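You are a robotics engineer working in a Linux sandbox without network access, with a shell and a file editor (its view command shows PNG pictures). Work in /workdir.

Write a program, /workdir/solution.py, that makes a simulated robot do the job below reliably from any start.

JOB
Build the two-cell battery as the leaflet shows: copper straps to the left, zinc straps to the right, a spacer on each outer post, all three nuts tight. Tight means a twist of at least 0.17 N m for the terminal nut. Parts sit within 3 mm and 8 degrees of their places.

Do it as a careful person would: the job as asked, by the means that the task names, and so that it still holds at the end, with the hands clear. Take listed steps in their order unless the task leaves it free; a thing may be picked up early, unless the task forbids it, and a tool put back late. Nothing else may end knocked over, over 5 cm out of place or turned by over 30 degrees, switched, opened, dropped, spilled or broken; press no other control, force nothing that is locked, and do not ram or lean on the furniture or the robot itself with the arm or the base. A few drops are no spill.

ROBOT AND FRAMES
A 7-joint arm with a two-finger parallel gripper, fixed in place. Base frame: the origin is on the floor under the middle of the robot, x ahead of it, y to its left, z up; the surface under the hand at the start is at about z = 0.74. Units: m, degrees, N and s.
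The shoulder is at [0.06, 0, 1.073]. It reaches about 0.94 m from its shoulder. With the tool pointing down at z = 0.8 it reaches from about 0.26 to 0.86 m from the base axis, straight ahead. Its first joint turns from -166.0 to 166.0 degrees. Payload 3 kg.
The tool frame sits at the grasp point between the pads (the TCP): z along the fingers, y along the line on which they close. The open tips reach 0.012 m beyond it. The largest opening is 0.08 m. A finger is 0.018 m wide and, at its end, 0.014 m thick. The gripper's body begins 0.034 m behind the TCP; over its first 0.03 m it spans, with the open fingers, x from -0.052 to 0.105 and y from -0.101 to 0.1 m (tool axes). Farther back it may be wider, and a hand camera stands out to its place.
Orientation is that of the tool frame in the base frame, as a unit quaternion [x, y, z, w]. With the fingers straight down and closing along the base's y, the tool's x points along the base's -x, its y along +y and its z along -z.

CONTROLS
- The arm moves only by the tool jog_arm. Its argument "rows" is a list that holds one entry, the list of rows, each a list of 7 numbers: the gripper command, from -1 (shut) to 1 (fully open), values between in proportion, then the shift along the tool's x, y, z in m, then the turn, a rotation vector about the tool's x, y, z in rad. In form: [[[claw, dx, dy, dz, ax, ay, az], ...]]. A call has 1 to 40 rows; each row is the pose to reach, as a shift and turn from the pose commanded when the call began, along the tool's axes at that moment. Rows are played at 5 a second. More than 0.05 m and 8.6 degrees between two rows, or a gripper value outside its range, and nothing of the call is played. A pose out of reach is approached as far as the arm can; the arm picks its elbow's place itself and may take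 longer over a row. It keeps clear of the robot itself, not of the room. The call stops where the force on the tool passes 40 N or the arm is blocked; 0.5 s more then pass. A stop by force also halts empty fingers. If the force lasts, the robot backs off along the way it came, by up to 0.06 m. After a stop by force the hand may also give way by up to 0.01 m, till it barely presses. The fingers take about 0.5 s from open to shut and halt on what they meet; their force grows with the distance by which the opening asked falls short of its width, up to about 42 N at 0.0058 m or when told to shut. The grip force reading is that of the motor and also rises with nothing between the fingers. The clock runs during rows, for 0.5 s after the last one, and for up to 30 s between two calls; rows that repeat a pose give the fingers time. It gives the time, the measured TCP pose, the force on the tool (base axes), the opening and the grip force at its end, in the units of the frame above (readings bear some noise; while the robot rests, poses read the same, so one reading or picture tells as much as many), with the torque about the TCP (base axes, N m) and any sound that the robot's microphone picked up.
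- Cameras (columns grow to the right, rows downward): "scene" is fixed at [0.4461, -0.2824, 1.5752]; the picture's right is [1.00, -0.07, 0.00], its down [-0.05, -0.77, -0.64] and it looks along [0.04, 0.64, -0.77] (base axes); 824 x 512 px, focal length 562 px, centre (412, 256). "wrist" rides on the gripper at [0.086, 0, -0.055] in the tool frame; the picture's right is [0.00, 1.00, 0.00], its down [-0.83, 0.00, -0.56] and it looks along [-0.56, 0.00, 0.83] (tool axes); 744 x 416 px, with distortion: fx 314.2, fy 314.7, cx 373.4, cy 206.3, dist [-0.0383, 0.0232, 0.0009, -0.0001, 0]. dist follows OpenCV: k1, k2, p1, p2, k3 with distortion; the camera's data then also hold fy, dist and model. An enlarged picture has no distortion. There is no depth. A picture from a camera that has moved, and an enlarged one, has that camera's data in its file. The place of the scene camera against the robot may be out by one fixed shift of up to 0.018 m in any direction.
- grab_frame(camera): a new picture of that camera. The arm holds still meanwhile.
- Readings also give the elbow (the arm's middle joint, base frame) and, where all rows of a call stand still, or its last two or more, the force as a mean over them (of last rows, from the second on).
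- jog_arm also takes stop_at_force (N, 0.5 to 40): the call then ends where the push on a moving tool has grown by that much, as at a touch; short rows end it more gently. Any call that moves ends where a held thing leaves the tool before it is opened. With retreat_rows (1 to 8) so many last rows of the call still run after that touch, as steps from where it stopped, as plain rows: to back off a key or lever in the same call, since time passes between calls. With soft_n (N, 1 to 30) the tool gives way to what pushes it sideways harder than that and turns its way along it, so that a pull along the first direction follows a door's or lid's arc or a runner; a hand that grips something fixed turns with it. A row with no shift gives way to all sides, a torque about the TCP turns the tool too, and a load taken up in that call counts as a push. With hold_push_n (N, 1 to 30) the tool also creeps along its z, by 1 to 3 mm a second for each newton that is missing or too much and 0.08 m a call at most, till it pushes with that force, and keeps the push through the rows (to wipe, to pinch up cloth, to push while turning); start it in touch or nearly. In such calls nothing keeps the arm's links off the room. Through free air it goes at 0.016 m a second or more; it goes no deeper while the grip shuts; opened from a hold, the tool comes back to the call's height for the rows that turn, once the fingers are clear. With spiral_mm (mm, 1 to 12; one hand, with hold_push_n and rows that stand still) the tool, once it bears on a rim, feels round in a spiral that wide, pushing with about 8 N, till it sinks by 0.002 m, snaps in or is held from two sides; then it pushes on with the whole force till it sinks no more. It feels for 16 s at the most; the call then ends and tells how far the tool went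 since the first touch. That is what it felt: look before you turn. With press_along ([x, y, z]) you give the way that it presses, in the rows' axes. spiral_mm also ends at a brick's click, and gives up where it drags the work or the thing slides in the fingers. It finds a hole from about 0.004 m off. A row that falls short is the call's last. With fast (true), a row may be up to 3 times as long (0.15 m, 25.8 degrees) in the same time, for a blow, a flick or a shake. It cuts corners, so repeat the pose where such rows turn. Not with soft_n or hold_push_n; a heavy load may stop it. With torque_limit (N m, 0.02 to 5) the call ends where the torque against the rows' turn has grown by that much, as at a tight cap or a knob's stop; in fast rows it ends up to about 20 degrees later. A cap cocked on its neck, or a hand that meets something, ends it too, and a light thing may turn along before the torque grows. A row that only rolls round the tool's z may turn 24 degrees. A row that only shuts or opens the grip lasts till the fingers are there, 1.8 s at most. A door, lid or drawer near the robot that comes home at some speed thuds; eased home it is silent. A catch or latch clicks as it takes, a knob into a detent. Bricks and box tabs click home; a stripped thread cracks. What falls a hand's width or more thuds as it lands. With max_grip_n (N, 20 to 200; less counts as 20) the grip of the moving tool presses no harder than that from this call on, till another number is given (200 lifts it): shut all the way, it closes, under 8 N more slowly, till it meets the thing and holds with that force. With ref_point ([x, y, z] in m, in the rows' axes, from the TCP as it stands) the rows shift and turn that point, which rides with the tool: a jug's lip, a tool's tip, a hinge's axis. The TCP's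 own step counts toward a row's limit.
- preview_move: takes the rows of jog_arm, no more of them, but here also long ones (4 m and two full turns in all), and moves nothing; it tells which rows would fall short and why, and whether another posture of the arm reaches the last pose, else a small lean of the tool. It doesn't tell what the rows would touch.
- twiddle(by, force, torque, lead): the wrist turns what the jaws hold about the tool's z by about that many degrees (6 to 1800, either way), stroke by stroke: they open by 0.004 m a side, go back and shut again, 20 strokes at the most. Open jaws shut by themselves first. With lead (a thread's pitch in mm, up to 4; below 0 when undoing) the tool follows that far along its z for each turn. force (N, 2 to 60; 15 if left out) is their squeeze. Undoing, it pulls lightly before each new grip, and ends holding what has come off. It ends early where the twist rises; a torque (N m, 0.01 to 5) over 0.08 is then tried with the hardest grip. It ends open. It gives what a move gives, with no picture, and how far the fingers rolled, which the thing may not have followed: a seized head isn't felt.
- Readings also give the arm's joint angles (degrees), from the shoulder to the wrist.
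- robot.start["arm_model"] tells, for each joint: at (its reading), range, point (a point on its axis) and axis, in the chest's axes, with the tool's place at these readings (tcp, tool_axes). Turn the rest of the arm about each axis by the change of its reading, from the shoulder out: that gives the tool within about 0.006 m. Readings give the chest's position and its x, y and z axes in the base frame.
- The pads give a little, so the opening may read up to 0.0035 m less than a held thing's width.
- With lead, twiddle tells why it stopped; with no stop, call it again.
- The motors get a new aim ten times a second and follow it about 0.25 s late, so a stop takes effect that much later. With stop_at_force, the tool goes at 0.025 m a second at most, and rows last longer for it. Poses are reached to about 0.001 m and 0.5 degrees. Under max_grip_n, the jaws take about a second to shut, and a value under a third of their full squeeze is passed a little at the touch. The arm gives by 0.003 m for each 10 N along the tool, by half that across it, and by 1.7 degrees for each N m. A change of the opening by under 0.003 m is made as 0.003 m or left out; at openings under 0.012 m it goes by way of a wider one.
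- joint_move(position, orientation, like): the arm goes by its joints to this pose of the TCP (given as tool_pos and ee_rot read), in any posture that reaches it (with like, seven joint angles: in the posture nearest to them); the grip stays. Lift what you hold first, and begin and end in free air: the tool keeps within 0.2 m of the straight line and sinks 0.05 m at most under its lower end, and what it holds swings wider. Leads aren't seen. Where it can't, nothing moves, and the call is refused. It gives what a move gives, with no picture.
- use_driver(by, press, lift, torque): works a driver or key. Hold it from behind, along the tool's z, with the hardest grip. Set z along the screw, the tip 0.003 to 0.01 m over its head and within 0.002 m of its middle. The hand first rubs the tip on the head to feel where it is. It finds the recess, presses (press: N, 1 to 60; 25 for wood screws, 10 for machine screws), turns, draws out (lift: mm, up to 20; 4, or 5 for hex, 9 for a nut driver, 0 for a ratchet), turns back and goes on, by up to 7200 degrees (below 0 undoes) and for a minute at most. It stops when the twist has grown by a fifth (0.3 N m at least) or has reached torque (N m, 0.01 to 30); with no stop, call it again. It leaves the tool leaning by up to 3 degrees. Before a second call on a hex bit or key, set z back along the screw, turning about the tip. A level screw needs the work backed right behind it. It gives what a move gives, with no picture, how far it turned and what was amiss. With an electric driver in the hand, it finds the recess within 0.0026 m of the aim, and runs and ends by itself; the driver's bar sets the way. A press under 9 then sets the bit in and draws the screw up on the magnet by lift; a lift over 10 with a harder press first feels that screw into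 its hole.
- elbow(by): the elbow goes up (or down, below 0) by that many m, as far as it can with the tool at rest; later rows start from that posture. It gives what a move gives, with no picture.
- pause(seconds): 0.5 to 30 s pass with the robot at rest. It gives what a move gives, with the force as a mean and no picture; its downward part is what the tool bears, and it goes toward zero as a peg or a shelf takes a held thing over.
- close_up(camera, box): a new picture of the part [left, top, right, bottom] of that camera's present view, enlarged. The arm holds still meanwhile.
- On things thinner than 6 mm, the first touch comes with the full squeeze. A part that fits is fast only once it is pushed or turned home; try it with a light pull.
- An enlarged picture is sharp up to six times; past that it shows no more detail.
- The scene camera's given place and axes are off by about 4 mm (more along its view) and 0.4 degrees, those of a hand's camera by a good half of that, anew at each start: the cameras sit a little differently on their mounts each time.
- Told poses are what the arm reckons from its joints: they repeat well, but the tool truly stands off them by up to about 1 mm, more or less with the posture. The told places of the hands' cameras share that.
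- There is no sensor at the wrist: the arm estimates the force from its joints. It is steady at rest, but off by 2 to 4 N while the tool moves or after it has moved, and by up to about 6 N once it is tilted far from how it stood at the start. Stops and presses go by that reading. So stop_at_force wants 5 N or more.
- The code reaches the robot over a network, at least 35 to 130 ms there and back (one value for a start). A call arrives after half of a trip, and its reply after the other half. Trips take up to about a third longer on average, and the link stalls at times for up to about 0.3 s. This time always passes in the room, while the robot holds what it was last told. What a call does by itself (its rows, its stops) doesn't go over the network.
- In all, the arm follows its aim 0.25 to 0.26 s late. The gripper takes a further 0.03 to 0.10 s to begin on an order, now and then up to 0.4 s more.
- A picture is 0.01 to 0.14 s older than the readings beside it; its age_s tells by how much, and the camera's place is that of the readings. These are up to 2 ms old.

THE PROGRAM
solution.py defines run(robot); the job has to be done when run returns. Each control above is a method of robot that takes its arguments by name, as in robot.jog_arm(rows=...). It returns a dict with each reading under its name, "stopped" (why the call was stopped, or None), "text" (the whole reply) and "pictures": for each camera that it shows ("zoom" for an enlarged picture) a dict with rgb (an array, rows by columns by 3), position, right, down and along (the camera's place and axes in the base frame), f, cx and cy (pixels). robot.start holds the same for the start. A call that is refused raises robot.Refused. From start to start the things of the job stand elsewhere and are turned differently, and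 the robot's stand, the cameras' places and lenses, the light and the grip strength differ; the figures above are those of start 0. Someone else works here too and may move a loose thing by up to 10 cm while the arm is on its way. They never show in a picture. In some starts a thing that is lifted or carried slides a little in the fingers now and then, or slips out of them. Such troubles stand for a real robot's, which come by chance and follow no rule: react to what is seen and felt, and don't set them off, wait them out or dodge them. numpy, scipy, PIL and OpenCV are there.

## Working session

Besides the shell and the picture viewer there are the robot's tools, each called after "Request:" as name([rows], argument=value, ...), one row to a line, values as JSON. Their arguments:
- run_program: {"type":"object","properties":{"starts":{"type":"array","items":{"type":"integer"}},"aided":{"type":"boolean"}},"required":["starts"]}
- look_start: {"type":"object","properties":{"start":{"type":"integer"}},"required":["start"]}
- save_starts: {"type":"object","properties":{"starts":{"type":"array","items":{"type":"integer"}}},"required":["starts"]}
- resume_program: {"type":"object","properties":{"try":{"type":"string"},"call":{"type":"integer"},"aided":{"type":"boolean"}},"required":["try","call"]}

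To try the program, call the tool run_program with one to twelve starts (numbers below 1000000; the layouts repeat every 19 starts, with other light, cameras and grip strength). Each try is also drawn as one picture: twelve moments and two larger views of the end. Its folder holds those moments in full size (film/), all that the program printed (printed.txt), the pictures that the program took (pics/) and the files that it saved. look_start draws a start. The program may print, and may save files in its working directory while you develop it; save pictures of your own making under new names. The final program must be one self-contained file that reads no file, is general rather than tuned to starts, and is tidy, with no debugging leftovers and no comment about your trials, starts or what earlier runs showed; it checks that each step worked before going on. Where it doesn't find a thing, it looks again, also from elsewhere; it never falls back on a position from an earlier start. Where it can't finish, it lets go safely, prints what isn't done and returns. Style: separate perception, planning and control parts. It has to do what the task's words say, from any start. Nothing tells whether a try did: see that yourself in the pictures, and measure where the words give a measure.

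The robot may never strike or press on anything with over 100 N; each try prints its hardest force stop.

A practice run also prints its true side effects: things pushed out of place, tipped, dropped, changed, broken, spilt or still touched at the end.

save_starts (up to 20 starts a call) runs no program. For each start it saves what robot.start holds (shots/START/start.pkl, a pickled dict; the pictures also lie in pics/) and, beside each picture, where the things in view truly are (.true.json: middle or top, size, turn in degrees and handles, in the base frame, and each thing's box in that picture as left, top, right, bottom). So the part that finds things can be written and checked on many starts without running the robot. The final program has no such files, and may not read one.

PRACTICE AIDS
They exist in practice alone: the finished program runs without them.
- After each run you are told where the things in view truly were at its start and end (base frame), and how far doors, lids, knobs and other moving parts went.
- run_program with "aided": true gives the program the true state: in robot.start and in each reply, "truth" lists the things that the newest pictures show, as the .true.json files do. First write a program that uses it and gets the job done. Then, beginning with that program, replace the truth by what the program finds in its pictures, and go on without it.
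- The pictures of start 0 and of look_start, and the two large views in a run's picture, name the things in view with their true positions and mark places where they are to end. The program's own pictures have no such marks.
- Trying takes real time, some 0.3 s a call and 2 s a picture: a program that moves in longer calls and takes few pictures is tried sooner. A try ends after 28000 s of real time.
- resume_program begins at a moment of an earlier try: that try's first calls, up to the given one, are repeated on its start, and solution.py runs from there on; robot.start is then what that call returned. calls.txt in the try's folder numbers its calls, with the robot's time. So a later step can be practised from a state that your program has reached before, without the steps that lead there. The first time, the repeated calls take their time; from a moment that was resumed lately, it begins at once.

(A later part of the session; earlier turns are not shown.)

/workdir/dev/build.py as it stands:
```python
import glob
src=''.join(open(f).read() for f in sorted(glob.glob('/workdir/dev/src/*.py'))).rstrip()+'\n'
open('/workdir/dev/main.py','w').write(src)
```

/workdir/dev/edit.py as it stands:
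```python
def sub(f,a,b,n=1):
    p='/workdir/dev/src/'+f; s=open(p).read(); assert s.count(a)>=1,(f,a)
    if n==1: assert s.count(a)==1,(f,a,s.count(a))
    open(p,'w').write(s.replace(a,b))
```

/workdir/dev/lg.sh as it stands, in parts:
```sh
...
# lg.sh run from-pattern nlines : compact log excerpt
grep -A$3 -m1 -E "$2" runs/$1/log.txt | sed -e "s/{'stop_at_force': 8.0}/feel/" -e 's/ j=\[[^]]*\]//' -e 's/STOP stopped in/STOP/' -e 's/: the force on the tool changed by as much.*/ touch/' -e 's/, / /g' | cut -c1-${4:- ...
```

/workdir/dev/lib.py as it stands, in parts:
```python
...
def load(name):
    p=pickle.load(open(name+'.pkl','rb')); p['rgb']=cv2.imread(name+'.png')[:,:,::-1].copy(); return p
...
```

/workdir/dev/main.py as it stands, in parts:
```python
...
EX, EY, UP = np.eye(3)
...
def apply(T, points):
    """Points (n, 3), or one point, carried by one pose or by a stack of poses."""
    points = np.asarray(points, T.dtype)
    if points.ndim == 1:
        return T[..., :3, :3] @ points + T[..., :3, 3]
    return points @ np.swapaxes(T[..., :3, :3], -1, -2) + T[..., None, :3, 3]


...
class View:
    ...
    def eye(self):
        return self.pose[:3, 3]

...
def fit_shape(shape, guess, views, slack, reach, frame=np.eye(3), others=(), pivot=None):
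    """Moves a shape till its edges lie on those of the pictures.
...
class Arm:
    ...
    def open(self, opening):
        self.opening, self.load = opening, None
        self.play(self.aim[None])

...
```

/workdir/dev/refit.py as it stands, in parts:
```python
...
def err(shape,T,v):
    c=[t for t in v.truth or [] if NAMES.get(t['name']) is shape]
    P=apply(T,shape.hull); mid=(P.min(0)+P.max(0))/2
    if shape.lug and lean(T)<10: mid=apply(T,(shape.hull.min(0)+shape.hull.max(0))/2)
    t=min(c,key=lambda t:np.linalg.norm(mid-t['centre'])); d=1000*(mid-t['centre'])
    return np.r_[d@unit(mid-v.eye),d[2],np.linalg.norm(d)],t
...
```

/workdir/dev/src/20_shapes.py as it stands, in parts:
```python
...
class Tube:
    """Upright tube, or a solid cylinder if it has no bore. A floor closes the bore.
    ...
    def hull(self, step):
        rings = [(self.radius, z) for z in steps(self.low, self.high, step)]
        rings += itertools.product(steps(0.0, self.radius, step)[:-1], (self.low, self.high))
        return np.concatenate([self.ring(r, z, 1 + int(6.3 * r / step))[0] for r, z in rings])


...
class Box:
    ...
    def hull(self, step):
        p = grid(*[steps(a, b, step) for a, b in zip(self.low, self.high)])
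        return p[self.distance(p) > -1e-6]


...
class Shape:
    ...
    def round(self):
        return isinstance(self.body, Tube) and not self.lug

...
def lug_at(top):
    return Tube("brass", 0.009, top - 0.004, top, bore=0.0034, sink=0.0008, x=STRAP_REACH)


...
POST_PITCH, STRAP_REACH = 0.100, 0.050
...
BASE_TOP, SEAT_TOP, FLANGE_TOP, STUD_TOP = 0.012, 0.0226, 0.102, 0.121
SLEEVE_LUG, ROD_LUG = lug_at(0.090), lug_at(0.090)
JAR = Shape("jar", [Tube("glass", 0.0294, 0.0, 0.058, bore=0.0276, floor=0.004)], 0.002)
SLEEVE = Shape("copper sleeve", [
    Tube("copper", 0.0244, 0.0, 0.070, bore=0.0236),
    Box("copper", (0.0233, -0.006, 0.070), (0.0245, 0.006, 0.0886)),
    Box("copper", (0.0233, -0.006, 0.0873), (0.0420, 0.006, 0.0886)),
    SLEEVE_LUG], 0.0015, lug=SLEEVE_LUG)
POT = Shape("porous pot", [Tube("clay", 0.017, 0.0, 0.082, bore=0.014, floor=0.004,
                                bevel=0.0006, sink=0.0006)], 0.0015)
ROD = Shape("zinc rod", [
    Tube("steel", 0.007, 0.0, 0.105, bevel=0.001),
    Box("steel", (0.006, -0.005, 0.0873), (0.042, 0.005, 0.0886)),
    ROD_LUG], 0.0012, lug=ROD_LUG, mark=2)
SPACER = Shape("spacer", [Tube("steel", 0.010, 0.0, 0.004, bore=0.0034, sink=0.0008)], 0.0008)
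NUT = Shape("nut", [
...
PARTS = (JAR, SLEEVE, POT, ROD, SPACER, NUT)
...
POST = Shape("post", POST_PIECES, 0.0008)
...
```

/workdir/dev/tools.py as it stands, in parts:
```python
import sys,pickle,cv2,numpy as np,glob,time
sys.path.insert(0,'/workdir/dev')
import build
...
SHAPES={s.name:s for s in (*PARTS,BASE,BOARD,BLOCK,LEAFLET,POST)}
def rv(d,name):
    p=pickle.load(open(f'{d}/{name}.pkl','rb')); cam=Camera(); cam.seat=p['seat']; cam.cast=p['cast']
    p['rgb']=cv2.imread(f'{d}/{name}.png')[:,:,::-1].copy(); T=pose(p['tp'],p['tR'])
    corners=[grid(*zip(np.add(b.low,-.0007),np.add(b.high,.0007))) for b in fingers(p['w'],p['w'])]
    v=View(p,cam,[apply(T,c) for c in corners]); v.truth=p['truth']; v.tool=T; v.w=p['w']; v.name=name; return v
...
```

```bash
cd /workdir; python - <<'E'
import sys; sys.path.insert(0,'/workdir/dev')
from edit import sub
S='20_shapes.py'
sub(S,'bore=0.0034, sink=0.0008, x=STRAP_REACH','bore=0.00347, sink=0.0007, x=STRAP_REACH')
sub(S,'''    Tube("copper", 0.0244, 0.0, 0.070, bore=0.0236),
    Box("copper", (0.0233, -0.006, 0.070), (0.0245, 0.006, 0.0886)),
    Box("copper", (0.0233, -0.006, 0.0873), (0.0420, 0.006, 0.0886)),''','''    Tube("copper", 0.0245, 0.0, 0.070, bore=0.0237),
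    Box("copper", (0.0227, -0.006, 0.070), (0.0243, 0.006, 0.0888)),
    Box("copper", (0.0227, -0.006, 0.0872), (0.0420, 0.006, 0.0888)),''')
sub(S,'''Tube("clay", 0.017, 0.0, 0.082, bore=0.014, floor=0.004,
                                bevel=0.0006, sink=0.0006)]''','''Tube("clay", 0.017, 0.0, 0.082, bore=0.0139, floor=0.004)]''')
sub(S,'(0.006, -0.005, 0.0873), (0.042, 0.005, 0.0886)','(0.006, -0.005, 0.087), (0.042, 0.005, 0.089)')
sub(S,'bore=0.0034, sink=0.0008)], 0.0008)','bore=0.00347, sink=0.0007)], 0.0008)')
sub(S,'bore=0.0276','bore=0.0275')
E
cat > dev/bias.py <<'E'
import sys; sys.path.insert(0,'/workdir/dev')
from tools import *
from refit import err
cv2.setNumThreads(1)
rows=[]
for r in sys.argv[2:]:
    d='/workdir/runs/'+r
    for k,s,vs,g,T,q,se,o in pickle.load(open(d+'/fits.pkl','rb')):
        sh=SHAPES[s]
        if len(vs)!=1 or (sh not in PARTS and sh is not POST) or q<.55: continue
        v=rv(d,vs[0]); o=[(SHAPES[n],P) for n,P in o]
        if v.f<400: continue
        if sh is POST:
            f=fit_shape(sh,T,[v],(.002,.002,.002,.05,.05,.01),.002,others=o,pivot=STUD_TOP*UP); mid=apply(f.pose,STUD_TOP*UP); ref=apply(g,STUD_TOP*UP)
        else:
            f=fit_shape(sh,T,[v],(.002,.002,.002,2,2,2),.002,others=o)
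            e,t=err(sh,f.pose,v); P=apply(f.pose,sh.hull); mid=(P.min(0)+P.max(0))/2; ref=np.array(t['centre'])
            if sh.lug: mid=apply(f.pose,(sh.hull.min(0)+sh.hull.max(0))/2)
        rows.append(dict(run=r,view=vs[0],kind=k,name=s,d=1000*(mid-ref),ray=mid-v.eye,R=v.tool[:3,:3],q=f.quality,mid=mid,f=v.f))
pickle.dump(rows,open(sys.argv[1],'wb'))
E
python dev/build.py; (python dev/bias.py /tmp/b1.pkl 013_start38 013_start39 013_start43 011_start19 & python dev/bias.py /tmp/b2.pkl 013_start47 013_start50 013_start56 011_start23; wait)
cat > dev/bias2.py <<'E'
import pickle,numpy as np,sys
np.set_printoptions(precision=2,suppress=True,linewidth=160)
rows=[r for f in sys.argv[1:] for r in pickle.load(open(f,'rb')) if np.linalg.norm(r['d'])<3.5]
for key in sorted({(r['name'],r['kind']) for r in rows}):
    a=np.array([[r['d']@r['ray']/np.linalg.norm(r['ray']),r['d'][2],1000*np.linalg.norm(r['ray']),r['q'],*(r['d']@r['R'])] for r in rows if (r['name'],r['kind'])==key])
    print('%-32s'%str(key),len(a),'along,z,dist,q,tool xyz',a.mean(0),'sd',a.std(0)[:2])
P=[r for r in rows if r['name']!='post']; runs=sorted({r['run'] for r in P}); names=sorted({r['name'] for r in P})
A=np.zeros((len(P),3,len(names)+6*len(runs)))
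for i,r in enumerate(P):
    k=len(names)+6*runs.index(r['run']); A[i,:,names.index(r['name'])]=r['ray']*10; A[i,:,k:k+3]=np.eye(3); A[i,:,k+3:k+6]=r['R']
A=A.reshape(-1,A.shape[2]); b=np.concatenate([r['d'] for r in P])
x=np.linalg.solve(A.T@A+.3*np.eye(A.shape[1]),A.T@b); print('scale %',dict(zip(names,x.round(2).tolist())),'rms',(A@x-b).std().round(2))
for i,r in enumerate(runs): print(r,'world',x[len(names)+6*i:][:3],'seat(tool axes)',x[len(names)+6*i+3:][:3])
E
python dev/bias2.py /tmp/b1.pkl /tmp/b2.pkl
```

```text
('copper sleeve', 'locate')      36 along,z,dist,q,tool xyz [ -0.31   0.44 149.5    0.8   -0.17   0.08  -0.43] sd [0.44 0.3 ]
('copper sleeve', 'locate_held') 46 along,z,dist,q,tool xyz [ -0.25   0.5  103.82   0.74  -0.19  -0.09  -0.5 ] sd [0.53 0.38]
('jar', 'locate')                32 along,z,dist,q,tool xyz [ -0.59   0.49 156.56   0.81   0.34  -0.29  -0.49] sd [0.53 0.34]
('jar', 'locate_held')           16 along,z,dist,q,tool xyz [ -0.33   0.32 114.61   0.76   0.15  -0.48  -0.32] sd [0.5  0.49]
('nut', 'locate')                96 along,z,dist,q,tool xyz [ -1.26   1.   133.     0.8    0.71  -0.16  -1.04] sd [0.68 0.41]
('nut', 'locate_held')           39 along,z,dist,q,tool xyz [ -0.9    0.64 104.89   0.82   0.63  -0.29  -0.66] sd [0.74 0.47]
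('porous pot', 'locate')         34 along,z,dist,q,tool xyz [ -0.67   0.52 174.68   0.9    0.29  -0.07  -0.61] sd [0.57 0.38]
('porous pot', 'locate_held')    16 along,z,dist,q,tool xyz [ -0.36   0.49 131.97   0.81  -0.03  -0.24  -0.49] sd [0.5  0.36]
('post', 'fit_shape')            89 along,z,dist,q,tool xyz [  0.06   0.03 100.51   0.64  -0.14  -0.04  -0.06] sd [0.9  0.69]
('spacer', 'locate')             36 along,z,dist,q,tool xyz [ -1.01   0.88 146.07   0.85   0.5   -0.26  -0.88] sd [0.54 0.38]
('spacer', 'locate_held')        81 along,z,dist,q,tool xyz [ -1.02   0.67 106.74   0.81   0.71  -0.04  -0.74] sd [0.56 0.37]
('zinc rod', 'locate')           30 along,z,dist,q,tool xyz [ -0.6    0.49 166.26   0.85   0.12  -0.17  -0.62] sd [0.56 0.36]
('zinc rod', 'locate_held')      26 along,z,dist,q,tool xyz [ -0.38   0.37 119.29   0.83   0.09  -0.09  -0.4 ] sd [0.47 0.39]
scale % {'copper sleeve': -0.14, 'jar': -0.09, 'nut': -0.67, 'porous pot': -0.16, 'spacer': -0.62, 'zinc rod': -0.11} rms 0.33
011_start19 world [-0.59 -0.64  0.17] seat(tool axes) [ 0.12 -0.08  0.  ]
011_start23 world [-0.34 -0.12 -0.56] seat(tool axes) [-0.23 -0.06 -0.82]
013_start38 world [ 0.69 -0.92  0.07] seat(tool axes) [0.09 0.05 0.11]
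013_start39 world [-0.04  0.65  0.08] seat(tool axes) [-0.16 -0.12 -0.11]
013_start43 world [-0.48 -0.56 -1.12] seat(tool axes) [-0.19 -0.24 -1.64]
013_start47 world [ 0.82  0.86 -0.43] seat(tool axes) [-0.16 -0.07 -0.49]
013_start50 world [0.9  0.13 0.37] seat(tool axes) [ 0.28 -0.44 -0.42]
013_start56 world [-0.51 -0.55 -0.92] seat(tool axes) [-0.44  0.17 -1.48]
```

```bash
cd /workdir; for s in 38 43 47 50 56 39; do echo "-- $s"; awk '/^== /{p=($0~/spacer/)} p&&/fit_shape post|locate_held|stop_at_force.*STOP|SITS|^==/' runs/013_start$s/log.txt | sed -e 's/TRUTH.*//' -e 's/F=.*STOP/STOP/' -e "s/{'stop_at_force': 8.0}//" -e 's/: the force.*//' -e 's/rot \[-*0\. .*//' | cut -c1-110 | head -9; done 2>&1 | head -60; grep -B2 "fit_shape post" runs/013_start43/log.txt | grep look | awk '{print $3}' | tr '\n' ' '
```

```text
-- 38
== left spacer direct cost 1.9 depth 0.0055 off 0.0000 tilt 0/0 roll 31/49 r 0.50 at [0.547 0.117 0.757]  [rea
  locate_held spacer q0.79 s0.77 moved [0.3 -0.7 0.6] rot [-3.2 -2.5  2. ] lean 4.5 
  locate_held spacer q0.83 s0.77 moved [0.0 0.0 -0.0] rot [-0.3 -0.2  0.2] lean 1.0 
  fit_shape post q0.73 s0.36 moved [0.0 -0.1 -0.1] 
#161 jog n=18  t=372 p=[0.4947, 0.381, 0.8708] STOP stopped in row 6
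  locate_held spacer q0.82 s0.77 moved [-0.1 -0.1 -0.1] rot [-0.1  0.1 -0.1] lean 0.3 
  locate_held spacer q0.83 s0.77 moved [0.1 -0.3 0.2] rot [-0.1 -0.   0.1] lean 0.6 
  fit_shape post q0.74 s0.36 moved [-0.1 -0.1 -0.1] 
#172 jog n=17  t=385 p=[0.4948, 0.3806, 0.8707] STOP stopped in row 9
-- 43
== left spacer direct cost 1.9 depth 0.0055 off 0.0000 tilt 0/0 roll 13/40 r 0.61 at [0.574 0.321 0.757]  [rea
  locate_held spacer q0.82 s0.77 moved [-0.4 -0.7 -0.1] rot [-0.7 -0.3  0.2] lean 0.7 
  locate_held spacer q0.87 s0.77 moved [0.4 0.2 0.2] rot [-0.1 -0.1  0.6] lean 0.0 
  fit_shape post q0.71 s0.32 moved [0.2 0.2 0.2] 
#149 jog n=17  t=339 p=[0.529, 0.557, 0.8714] STOP stopped in row 9
  locate_held spacer q0.82 s0.76 moved [0.1 -0.2 0.0] rot [-0.1 -0.1  0.1] lean 0.0 
  locate_held spacer q0.85 s0.77 moved [-0.3 0.2 -0.1] rot [ 0.1  0.1 -0.5] lean 0.2 
  fit_shape post q0.71 s0.31 moved [0.2 0.1 0.1] 
  SITS left spacer [0.3 0.6 1.0] lean 0.1 yaw 0.0
-- 47
== left spacer direct cost 1.6 depth 0.0035 off 0.0000 tilt 0/0 roll 68/44 r 0.53 at [0.553 0.197 0.756]  [rea
  locate_held spacer q0.89 s0.78 moved [0.9 -0.9 -0.1] rot [-0.2 -0.1  0. ] lean 0.2 
  locate_held spacer q0.90 s0.78 moved [-0.3 0.1 -0.1] rot [-0.1  0.1 -0.6] lean 0.2 
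  fit_shape post q0.76 s0.31 moved [-0.4 -0.2 -0.2] rot [ 0. -0. -0.] lean 0.1 
  SITS left spacer [-0.5 -0.0 0.3] lean 0.1 yaw 0.0
== right spacer direct cost 1.6 depth 0.0035 off 0.0000 tilt 0/0 roll 43/47 r 0.55 at [0.59  0.163 0.756]  [re
  locate_held spacer q0.86 s0.78 moved [0.3 -1.0 0.5] rot [-1.2 -0.5  0.9] lean 1.2 
  locate_held spacer q0.87 s0.77 moved [-0.0 -0.4 -0.3] rot [-0.1 -0.1  0.2] lean 0.2 
  fit_shape post q0.75 s0.47 moved [-0.1 -0.1 -0.1] 
-- 50
== left spacer direct cost 1.9 depth 0.0055 off 0.0000 tilt 0/0 roll -3/47 r 0.55 at [0.429 0.41  0.758]  [rea
  locate_held spacer q0.79 s0.78 moved [1.3 -0.8 -0.4] rot [-2.3 -1.9  0.9] lean 2.7 
  locate_held spacer q0.83 s0.78 moved [-0.0 0.2 -0.0] rot [-0.2 -0.   0. ] lean 0.3 
  fit_shape post q0.77 s0.34 moved [0.6 0.4 0.2] rot [ 0. -0. -0.] lean 0.2 
#159 jog n=17  t=361 p=[0.4241, 0.5935, 0.8719] STOP stopped in row 10
  locate_held spacer q0.79 s0.79 moved [0.1 -0.1 0.0] rot [-0.1  0.   0.3] lean 0.2 
  locate_held spacer q0.82 s0.78 moved [-0.1 0.2 0.0] rot [ 0.1 -0.  -0. ] lean 0.3 
  fit_shape post q0.77 s0.33 moved [0.6 0.4 0.2] rot [ 0. -0.  0.] lean 0.2 
  SITS left spacer [0.0 0.7 1.0] lean 0.2 yaw 0.0
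-- 56
== left spacer direct cost 1.9 depth 0.0055 off 0.0000 tilt 0/0 roll 18/44 r 0.57 at [0.572 0.26  0.758]  [rea
  locate_held spacer q0.82 s0.77 moved [-0.7 -1.3 -0.2] rot [-1.7 -1.4  0.7] lean 2.4 
  locate_held spacer q0.86 s0.77 moved [0.3 0.4 0.2] rot [-0.3 -0.2  0.7] lean 0.0 
  fit_shape post q0.68 s0.31 moved [-0.1 0.3 0.3] rot [ 0. -0.  0.] lean 0.2 
#167 jog n=18  t=387 p=[0.5294, 0.4876, 0.8716] STOP stopped in row 10
  locate_held spacer q0.83 s0.77 moved [0.4 -0.2 0.1] rot [-0.1 -0.   0.9] lean 0.1 
  locate_held spacer q0.86 s0.77 moved [-0.5 0.3 -0.4] 
  fit_shape post q0.67 s0.31 moved [-0.1 0.3 0.3] rot [ 0. -0.  0.] lean 0.2 
  SITS left spacer [-0.2 0.3 1.3] lean 0.2 yaw 0.0
-- 39
== left spacer direct cost 1.9 depth 0.0055 off 0.0000 tilt 0/0 roll 10/50 r 0.50 at [0.469 0.286 0.757]  [rea
  locate_held spacer q0.88 s0.77 moved [0.8 -0.7 0.8] rot [ 0.7  1.4 -0.8] lean 1.8 
  locate_held spacer q0.89 s0.77 moved [-0.5 0.5 -0.3] rot [ 0.2  0.1 -0.6] lean 0.2 
  fit_shape post q0.82 s0.35 moved [-0.1 0.0 0.1] 
  SITS left spacer [0.1 0.1 0.6] lean 0.1 yaw 0.0
== right spacer direct cost 1.9 depth 0.0055 off 0.0000 tilt 0/0 roll 4/38 r 0.49 at [0.433 0.321 0.757]  [rea
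  locate_held spacer q0.83 s0.77 moved [-0.0 -0.7 0.2] rot [-1.5 -0.9  0.9] lean 1.7 
  locate_held spacer q0.85 s0.76 moved [0.2 0.3 0.0] rot [-0.1 -0.3  0.2] lean 0.4 
  fit_shape post q0.74 s0.54 moved [0.4 0.1 0.2] 
v018 v022 v032 v034 v038 v040 v044 v048 v053 v061 v070 
```

```bash
cd /workdir; ls; ls dev dev/src runs; wc -l dev/src/*.py; cat dev/src/10_geometry.py dev/src/20_shapes.py
```

```text
dev
pics
runs
shots
solution.py
start0
dev:
__pycache__
bias.py
bias2.py
build.py
dims.py
edit.py
geo.py
harness.py
lg.sh
lib.py
main.py
mont.py
nuts.py
refit.py
show.py
solution_dev.py
src
sum.sh
tools.py

dev/src:
10_geometry.py
20_shapes.py
25_scene.py
30_vision.py
35_search.py
40_planning.py
45_grasps.py
50_arm.py
60_lookout.py
70_job.py

runs:
002_start0
004_start0
005_start9
006_start0
007_start0
008_start0
009_start1
009_start12
009_start14
009_start5
009_start7
009_start9
010_start19
010_start21
010_start22
010_start23
010_start24
010_start25
010_start27
010_start29
011_start19
011_start23
012_start0
013_start38
013_start39
013_start43
013_start47
013_start50
013_start56
  102 dev/src/10_geometry.py
  267 dev/src/20_shapes.py
   69 dev/src/25_scene.py
  244 dev/src/30_vision.py
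  253 dev/src/35_search.py
  134 dev/src/40_planning.py
  226 dev/src/45_grasps.py
  150 dev/src/50_arm.py
  166 dev/src/60_lookout.py
  206 dev/src/70_job.py
 1817 total
"""Builds the two-cell battery: jars, copper sleeves, pots, spacers, zinc rods, nuts.

Every thing is described by a few tubes and boxes. Perception matches the edges of
these shapes to pictures of the wrist camera, planning picks grasps and regrasps that
keep the hand clear of them, and control carries the moves out and checks each step.
Lengths are in metres, angles in degrees, poses are 4 x 4 matrices.
"""
import itertools
from contextlib import suppress
from dataclasses import dataclass, field, replace
from functools import cache, cached_property

import cv2
import numpy as np
from scipy.optimize import least_squares
from scipy.spatial.transform import Rotation, Slerp

# ======================================================================================
# Geometry
# ======================================================================================

EX, EY, UP = np.eye(3)


def unit(v):
    return v / np.maximum(np.linalg.norm(v, axis=-1, keepdims=True), 1e-12)


def heading(angle):
    a = np.radians(angle)
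    return np.stack([np.cos(a), np.sin(a), np.zeros_like(a)], axis=-1)


def bearing(v):
    return np.degrees(np.arctan2(v[..., 1], v[..., 0]))


def wrap(angle, middle=0.0):
    return (angle - middle + 180.0) % 360.0 - 180.0 + middle


def turn(axis, angle):
    """Rotation matrices about an axis, for one angle or an array of them."""
    return Rotation.from_rotvec(np.multiply.outer(np.radians(angle), axis)).as_matrix()


def pose(position=(0.0, 0.0, 0.0), rotation=np.eye(3)):
    position, rotation = np.asarray(position, float), np.asarray(rotation, float)
    T = np.zeros(np.broadcast_shapes(position.shape[:-1], rotation.shape[:-2]) + (4, 4))
    T[..., :3, :3], T[..., :3, 3], T[..., 3, 3] = rotation, position, 1.0
    return T


def invert(T):
    return np.linalg.inv(T)


def apply(T, points):
    """Points (n, 3), or one point, carried by one pose or by a stack of poses."""
    points = np.asarray(points, T.dtype)
    if points.ndim == 1:
        return T[..., :3, :3] @ points + T[..., :3, 3]
    return points @ np.swapaxes(T[..., :3, :3], -1, -2) + T[..., None, :3, 3]


def shifted(T, offset):
    return pose(T[..., :3, 3] + offset, T[..., :3, :3])


def at_height(T, z):
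    return shifted(T, UP * (z - T[2, 3]))


def midway(A, B):
    half = Rotation.from_matrix(A[:3, :3].T @ B[:3, :3]).as_rotvec() / 2
    return pose((A[:3, 3] + B[:3, 3]) / 2, A[:3, :3] @ Rotation.from_rotvec(half).as_matrix())


def separation(A, B):
    """Distance and angle between poses."""
    between = np.swapaxes(A[..., :3, :3], -1, -2) @ B[..., :3, :3]
    return (np.linalg.norm(A[..., :3, 3] - B[..., :3, 3], axis=-1),
            np.degrees(Rotation.from_matrix(between).magnitude()))


def lean(T):
    """Angle between the z axis of a pose and the upward direction."""
    return np.degrees(np.arccos(np.clip(T[..., 2, 2], -1.0, 1.0)))


def span(a, b):
    return np.linalg.norm((np.asarray(a) - b)[..., :2], axis=-1)


def grid(*axes):
    return np.stack(np.meshgrid(*axes, indexing="ij"), axis=-1).reshape(-1, len(axes))


def steps(low, high, step):
    return np.linspace(low, high, int(np.ceil((high - low) / step - 1e-9)) + 1)


# ======================================================================================
# The shapes of the kit
# ======================================================================================

def slab(start, ray, low, high):
    """The stretch of each ray that lies between two bounds."""
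    ray = np.where(np.abs(ray) < 1e-9, 1e-9, ray)
    a, b = (low - start) / ray, (high - start) / ray
    return np.minimum(a, b), np.maximum(a, b)


def shared(*stretches):
    """The length that stretches of rays have in common, from just past their start."""
    begins, ends = zip(*stretches)
    return np.maximum(np.min(ends, axis=0) - np.maximum(np.max(begins, axis=0), 3e-4), 0.0)


@dataclass
class Tube:
    """Upright tube, or a solid cylinder if it has no bore. A floor closes the bore.

    Bevel and sink are the chamfers of its outer and inner rims.
    """
    material: str
    radius: float
    low: float
    high: float
    bore: float = 0.0
    floor: float = 0.0
    x: float = 0.0
    bevel: float = 0.0
    sink: float = 0.0

    @property
    def middle(self):
        return np.array([self.x, 0.0, (self.low + self.high) / 2])

    def distance(self, p):
        """Signed distance to the outer hull."""
        side = np.hypot(p[..., 0] - self.x, p[..., 1]) - self.radius
        end = np.maximum(self.low - p[..., 2], p[..., 2] - self.high)
        outside = np.hypot(np.maximum(side, 0), np.maximum(end, 0))
        return outside + np.minimum(np.maximum(side, end), 0)

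    def blocks(self, start, ray):
        """Which rays of sight run through the wall."""
        if self.material == "glass":
            return np.zeros(len(start), bool)
        flat, way = start[:, :2] - [self.x, 0.0], ray[:, :2]
        speed = (way ** 2).sum(axis=1) + 1e-12
        nearest = -(flat * way).sum(axis=1) / speed
        gap = ((flat + way * nearest[:, None]) ** 2).sum(axis=1)
        outer, inner = (np.sqrt(np.maximum(r * r - gap, 0.0) / speed)
                        for r in (self.radius, self.bore))
        cut = max(self.bevel, self.sink)
        solid = slab(start[:, 2], ray[:, 2], self.low + cut, self.high - cut)
        hollow = slab(start[:, 2], ray[:, 2], self.low + max(cut, self.floor), self.high - cut)
        return (shared(solid, (nearest - outer, nearest + outer))
                - shared(hollow, (nearest - inner, nearest + inner))) > 3e-4

    def ring(self, radius, z, count):
        out = heading(np.arange(count) * 360.0 / count)
        return out * radius + [self.x, 0.0, z], out

    def edges(self, step):
        """Rows of point, tangent and the normals of the two faces that meet there."""
        corners = []
        for z, up in ((self.high, 1), (self.low, -1)):
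            rims = [(self.radius, self.bevel, 1)]
            if self.bore and (up > 0 or not self.floor):
                rims.append((self.bore, self.sink, -1))
            for radius, cut, side in rims:
                if cut:
                    corners.append((radius - side * cut, z, (0, up), (side, up)))
                    corners.append((radius, z - up * cut, (side, up), (side, 0)))
                else:
                    corners.append((radius, z, (0, up), (side, 0)))
        rows = []
        for radius, z, *normals in corners:
            p, out = self.ring(radius, z, max(10, int(6.3 * (radius + 0.006) / step)))
            faces = [unit(side * out + up * UP) for side, up in normals]
            rows.append(np.stack([p, np.cross(UP, out), *faces], axis=1))
        return np.concatenate(rows)

    def outline(self, eye, step):
        """The two lines along which the side is seen edge-on, for one eye or many."""
        to_eye = (eye - [self.x, 0.0, 0.0]) * [1, 1, 0]
        far = np.maximum(np.linalg.norm(to_eye, axis=-1, keepdims=True), 1e-6)
        c = np.minimum(self.radius / far, 1.0)
        toward, across = to_eye / far * c, np.cross(UP, to_eye / far) * np.sqrt(1 - c * c)
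        count = int((self.high - self.low) / step)
        z = self.low + (self.high - self.low) * (np.arange(count) + 0.5) / max(count, 1)
        axis = np.outer(z, UP) + [self.x, 0.0, 0.0]
        return np.concatenate([axis + self.radius * (toward + s * across)[..., None, :]
                               for s in (1, -1)], axis=-2)

    def core(self, step):
        """A few points inside the wall."""
        levels = np.clip(round((self.high - self.low) / step), 1, 5)
        heights = self.low + (self.high - self.low) * (np.arange(levels) + 0.5) / levels
        return np.concatenate([self.ring((self.radius + self.bore) / 2, z, 5)[0] for z in heights])

    def hull(self, step):
        rings = [(self.radius, z) for z in steps(self.low, self.high, step)]
        rings += itertools.product(steps(0.0, self.radius, step)[:-1], (self.low, self.high))
        return np.concatenate([self.ring(r, z, 1 + int(6.3 * r / step))[0] for r, z in rings])


@dataclass
class Box:
    material: str
    low: tuple
    high: tuple

    @property
    def middle(self):
        return np.add(self.low, self.high) / 2

    def distance(self, p):
        q = np.maximum(np.subtract(self.low, p), np.subtract(p, self.high))
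        return np.linalg.norm(np.maximum(q, 0), axis=-1) + np.minimum(q.max(axis=-1), 0)

    def blocks(self, start, ray):
        begins, ends = slab(start, ray, np.array(self.low), np.array(self.high))
        return shared(*zip(begins.T, ends.T)) > 3e-4

    def edges(self, step):
        rows, axes = [], np.eye(3)
        for a, sb, sc in itertools.product(range(3), (-1, 1), (-1, 1)):
            b, c = (a + 1) % 3, (a + 2) % 3
            count = int((self.high[a] - self.low[a]) / step)
            for k in range(count):
                p = np.where(sb * axes[b] + sc * axes[c] > 0, self.high, self.low)
                p[a] += (self.high[a] - self.low[a]) * (k + 0.5) / count
                rows.append([p, axes[a], sb * axes[b], sc * axes[c]])
        return np.array(rows).reshape(-1, 4, 3)

    def outline(self, eye, step):
        return np.zeros(eye.shape[:-1] + (0, 3))

    def core(self, step):
        size = np.subtract(self.high, self.low)
        counts = np.clip(np.round(size / min(step, size.max() / 4)), 1, 4)
        return self.low + size * grid(*[(np.arange(n) + 0.5) / n for n in counts])

    def hull(self, step):
        p = grid(*[steps(a, b, step) for a, b in zip(self.low, self.high)])
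        return p[self.distance(p) > -1e-6]


@dataclass(eq=False)
class Shape:
    """A rigid thing: origin under its axis, z up, x toward its strap if it has one.

    The first piece is the body. Fine edges are sampled at the given step. Mark is the
    index of the piece whose colour is the easiest to spot.
    """
    name: str
    pieces: list
    step: float
    lug: Tube = None
    mark: int = 0

    @property
    def body(self):
        return self.pieces[0]

    @property
    def middle(self):
        return self.body.middle

    @cached_property
    def hull(self):
        return np.concatenate([piece.hull(4 * self.step) for piece in self.pieces])

    @cached_property
    def skin(self):
        return np.concatenate([piece.hull(0.0025) for piece in self.pieces]).astype(np.float32)

    @cached_property
    def size(self):
        return np.linalg.norm(self.hull - self.middle, axis=1).max()

    @cached_property
    def fine_edges(self):
        return self.edges(self.step)

    @cached_property
    def coarse_edges(self):
        return self.edges(4 * self.step)

    @cached_property
    def cores(self):
        """For each material, points that lie within it."""
        materials = dict.fromkeys(piece.material for piece in self.pieces)
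        return {m: np.concatenate([p.core(12 * self.step) for p in self.pieces if p.material == m])
                for m in materials}

    @property
    def round(self):
        return isinstance(self.body, Tube) and not self.lug

    def edges(self, step):
        """The edges of all pieces, but for those that are buried in another piece."""
        rows = []
        for piece in self.pieces:
            edges = piece.edges(step)
            beside = edges[:, 0] + 3e-4 * (edges[:, 2] + edges[:, 3])
            gaps = [other.distance(beside) for other in self.pieces if other is not piece]
            rows.append(edges[np.min(gaps + [np.ones(len(edges))], axis=0) > 0])
        return np.concatenate(rows)

    def blocks(self, start, ray):
        return np.any([piece.blocks(start, ray) for piece in self.pieces], axis=0)

    def distance(self, p):
        return np.min([piece.distance(p) for piece in self.pieces], axis=0)


def lug_at(top):
    return Tube("brass", 0.009, top - 0.004, top, bore=0.00347, sink=0.0007, x=STRAP_REACH)


TABLE_Z = 0.74
POST_PITCH, STRAP_REACH = 0.100, 0.050
THREAD, THREAD_LEAD = 0.006, 0.001
BASE_TOP, SEAT_TOP, FLANGE_TOP, STUD_TOP = 0.012, 0.0226, 0.102, 0.121

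SLEEVE_LUG, ROD_LUG = lug_at(0.090), lug_at(0.090)
JAR = Shape("jar", [Tube("glass", 0.0294, 0.0, 0.058, bore=0.0275, floor=0.004)], 0.002)
SLEEVE = Shape("copper sleeve", [
    Tube("copper", 0.0245, 0.0, 0.070, bore=0.0237),
    Box("copper", (0.0227, -0.006, 0.070), (0.0243, 0.006, 0.0888)),
    Box("copper", (0.0227, -0.006, 0.0872), (0.0420, 0.006, 0.0888)),
    SLEEVE_LUG], 0.0015, lug=SLEEVE_LUG)
POT = Shape("porous pot", [Tube("clay", 0.017, 0.0, 0.082, bore=0.0139, floor=0.004)], 0.0015)
ROD = Shape("zinc rod", [
    Tube("steel", 0.007, 0.0, 0.105, bevel=0.001),
    Box("steel", (0.006, -0.005, 0.087), (0.042, 0.005, 0.089)),
    ROD_LUG], 0.0012, lug=ROD_LUG, mark=2)
SPACER = Shape("spacer", [Tube("steel", 0.010, 0.0, 0.004, bore=0.00347, sink=0.0007)], 0.0008)
NUT = Shape("nut", [
    Tube("brass", 0.0115, 0.004, 0.014, bore=0.0033, bevel=0.001),
    Tube("brass", 0.008, 0.0, 0.004, bore=0.0033)], 0.0008)

PARTS = (JAR, SLEEVE, POT, ROD, SPACER, NUT)

POST_PIECES = [Tube("brass", 0.010, FLANGE_TOP - 0.005, FLANGE_TOP),
               Tube("brass", 0.003, FLANGE_TOP, STUD_TOP, bevel=0.001),
               Tube("black", 0.009, BASE_TOP, FLANGE_TOP - 0.005)]
POST = Shape("post", POST_PIECES, 0.0008)
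BASE = Shape("base", [
    Box("dark wood", (-0.1446, -0.0496, 0.0), (0.1446, 0.0496, BASE_TOP)),
    Box("red", (-0.118, -0.045, BASE_TOP), (-0.082, -0.027, BASE_TOP + 0.0002)),
    *[Tube("black", 0.036, BASE_TOP, SEAT_TOP, bore=0.032, x=x) for x in (-0.05, 0.05)],
    *[Tube(t.material, t.radius, t.low, t.high, x=x * POST_PITCH, bevel=t.bevel)
      for t in POST_PIECES for x in (-1, 0, 1)]], 0.002)
BOARD = Shape("parts board", [
    Box("wood", (-0.125, -0.024, 0.0), (0.125, 0.024, 0.008)),
    *[Box("pedestal", (x - 0.005, -0.020, 0.008), (x + 0.005, 0.020, 0.016))
      for x in (0.05, 0.10)]], 0.003)
BLOCK = Shape("rod block", [Box("wood", (-0.05, -0.05, 0.0), (0.05, 0.05, 0.04))], 0.003)
BLOCK_HOLES = np.array([(-0.025, -0.026, 0.005), (-0.025, 0.026, 0.005)])
LEAFLET = Shape("leaflet", [Box("print", (0.0, -0.21, 0.0), (0.001, 0.21, 0.326))], 0.005)
LEAFLET_LEAN = 35.6
```

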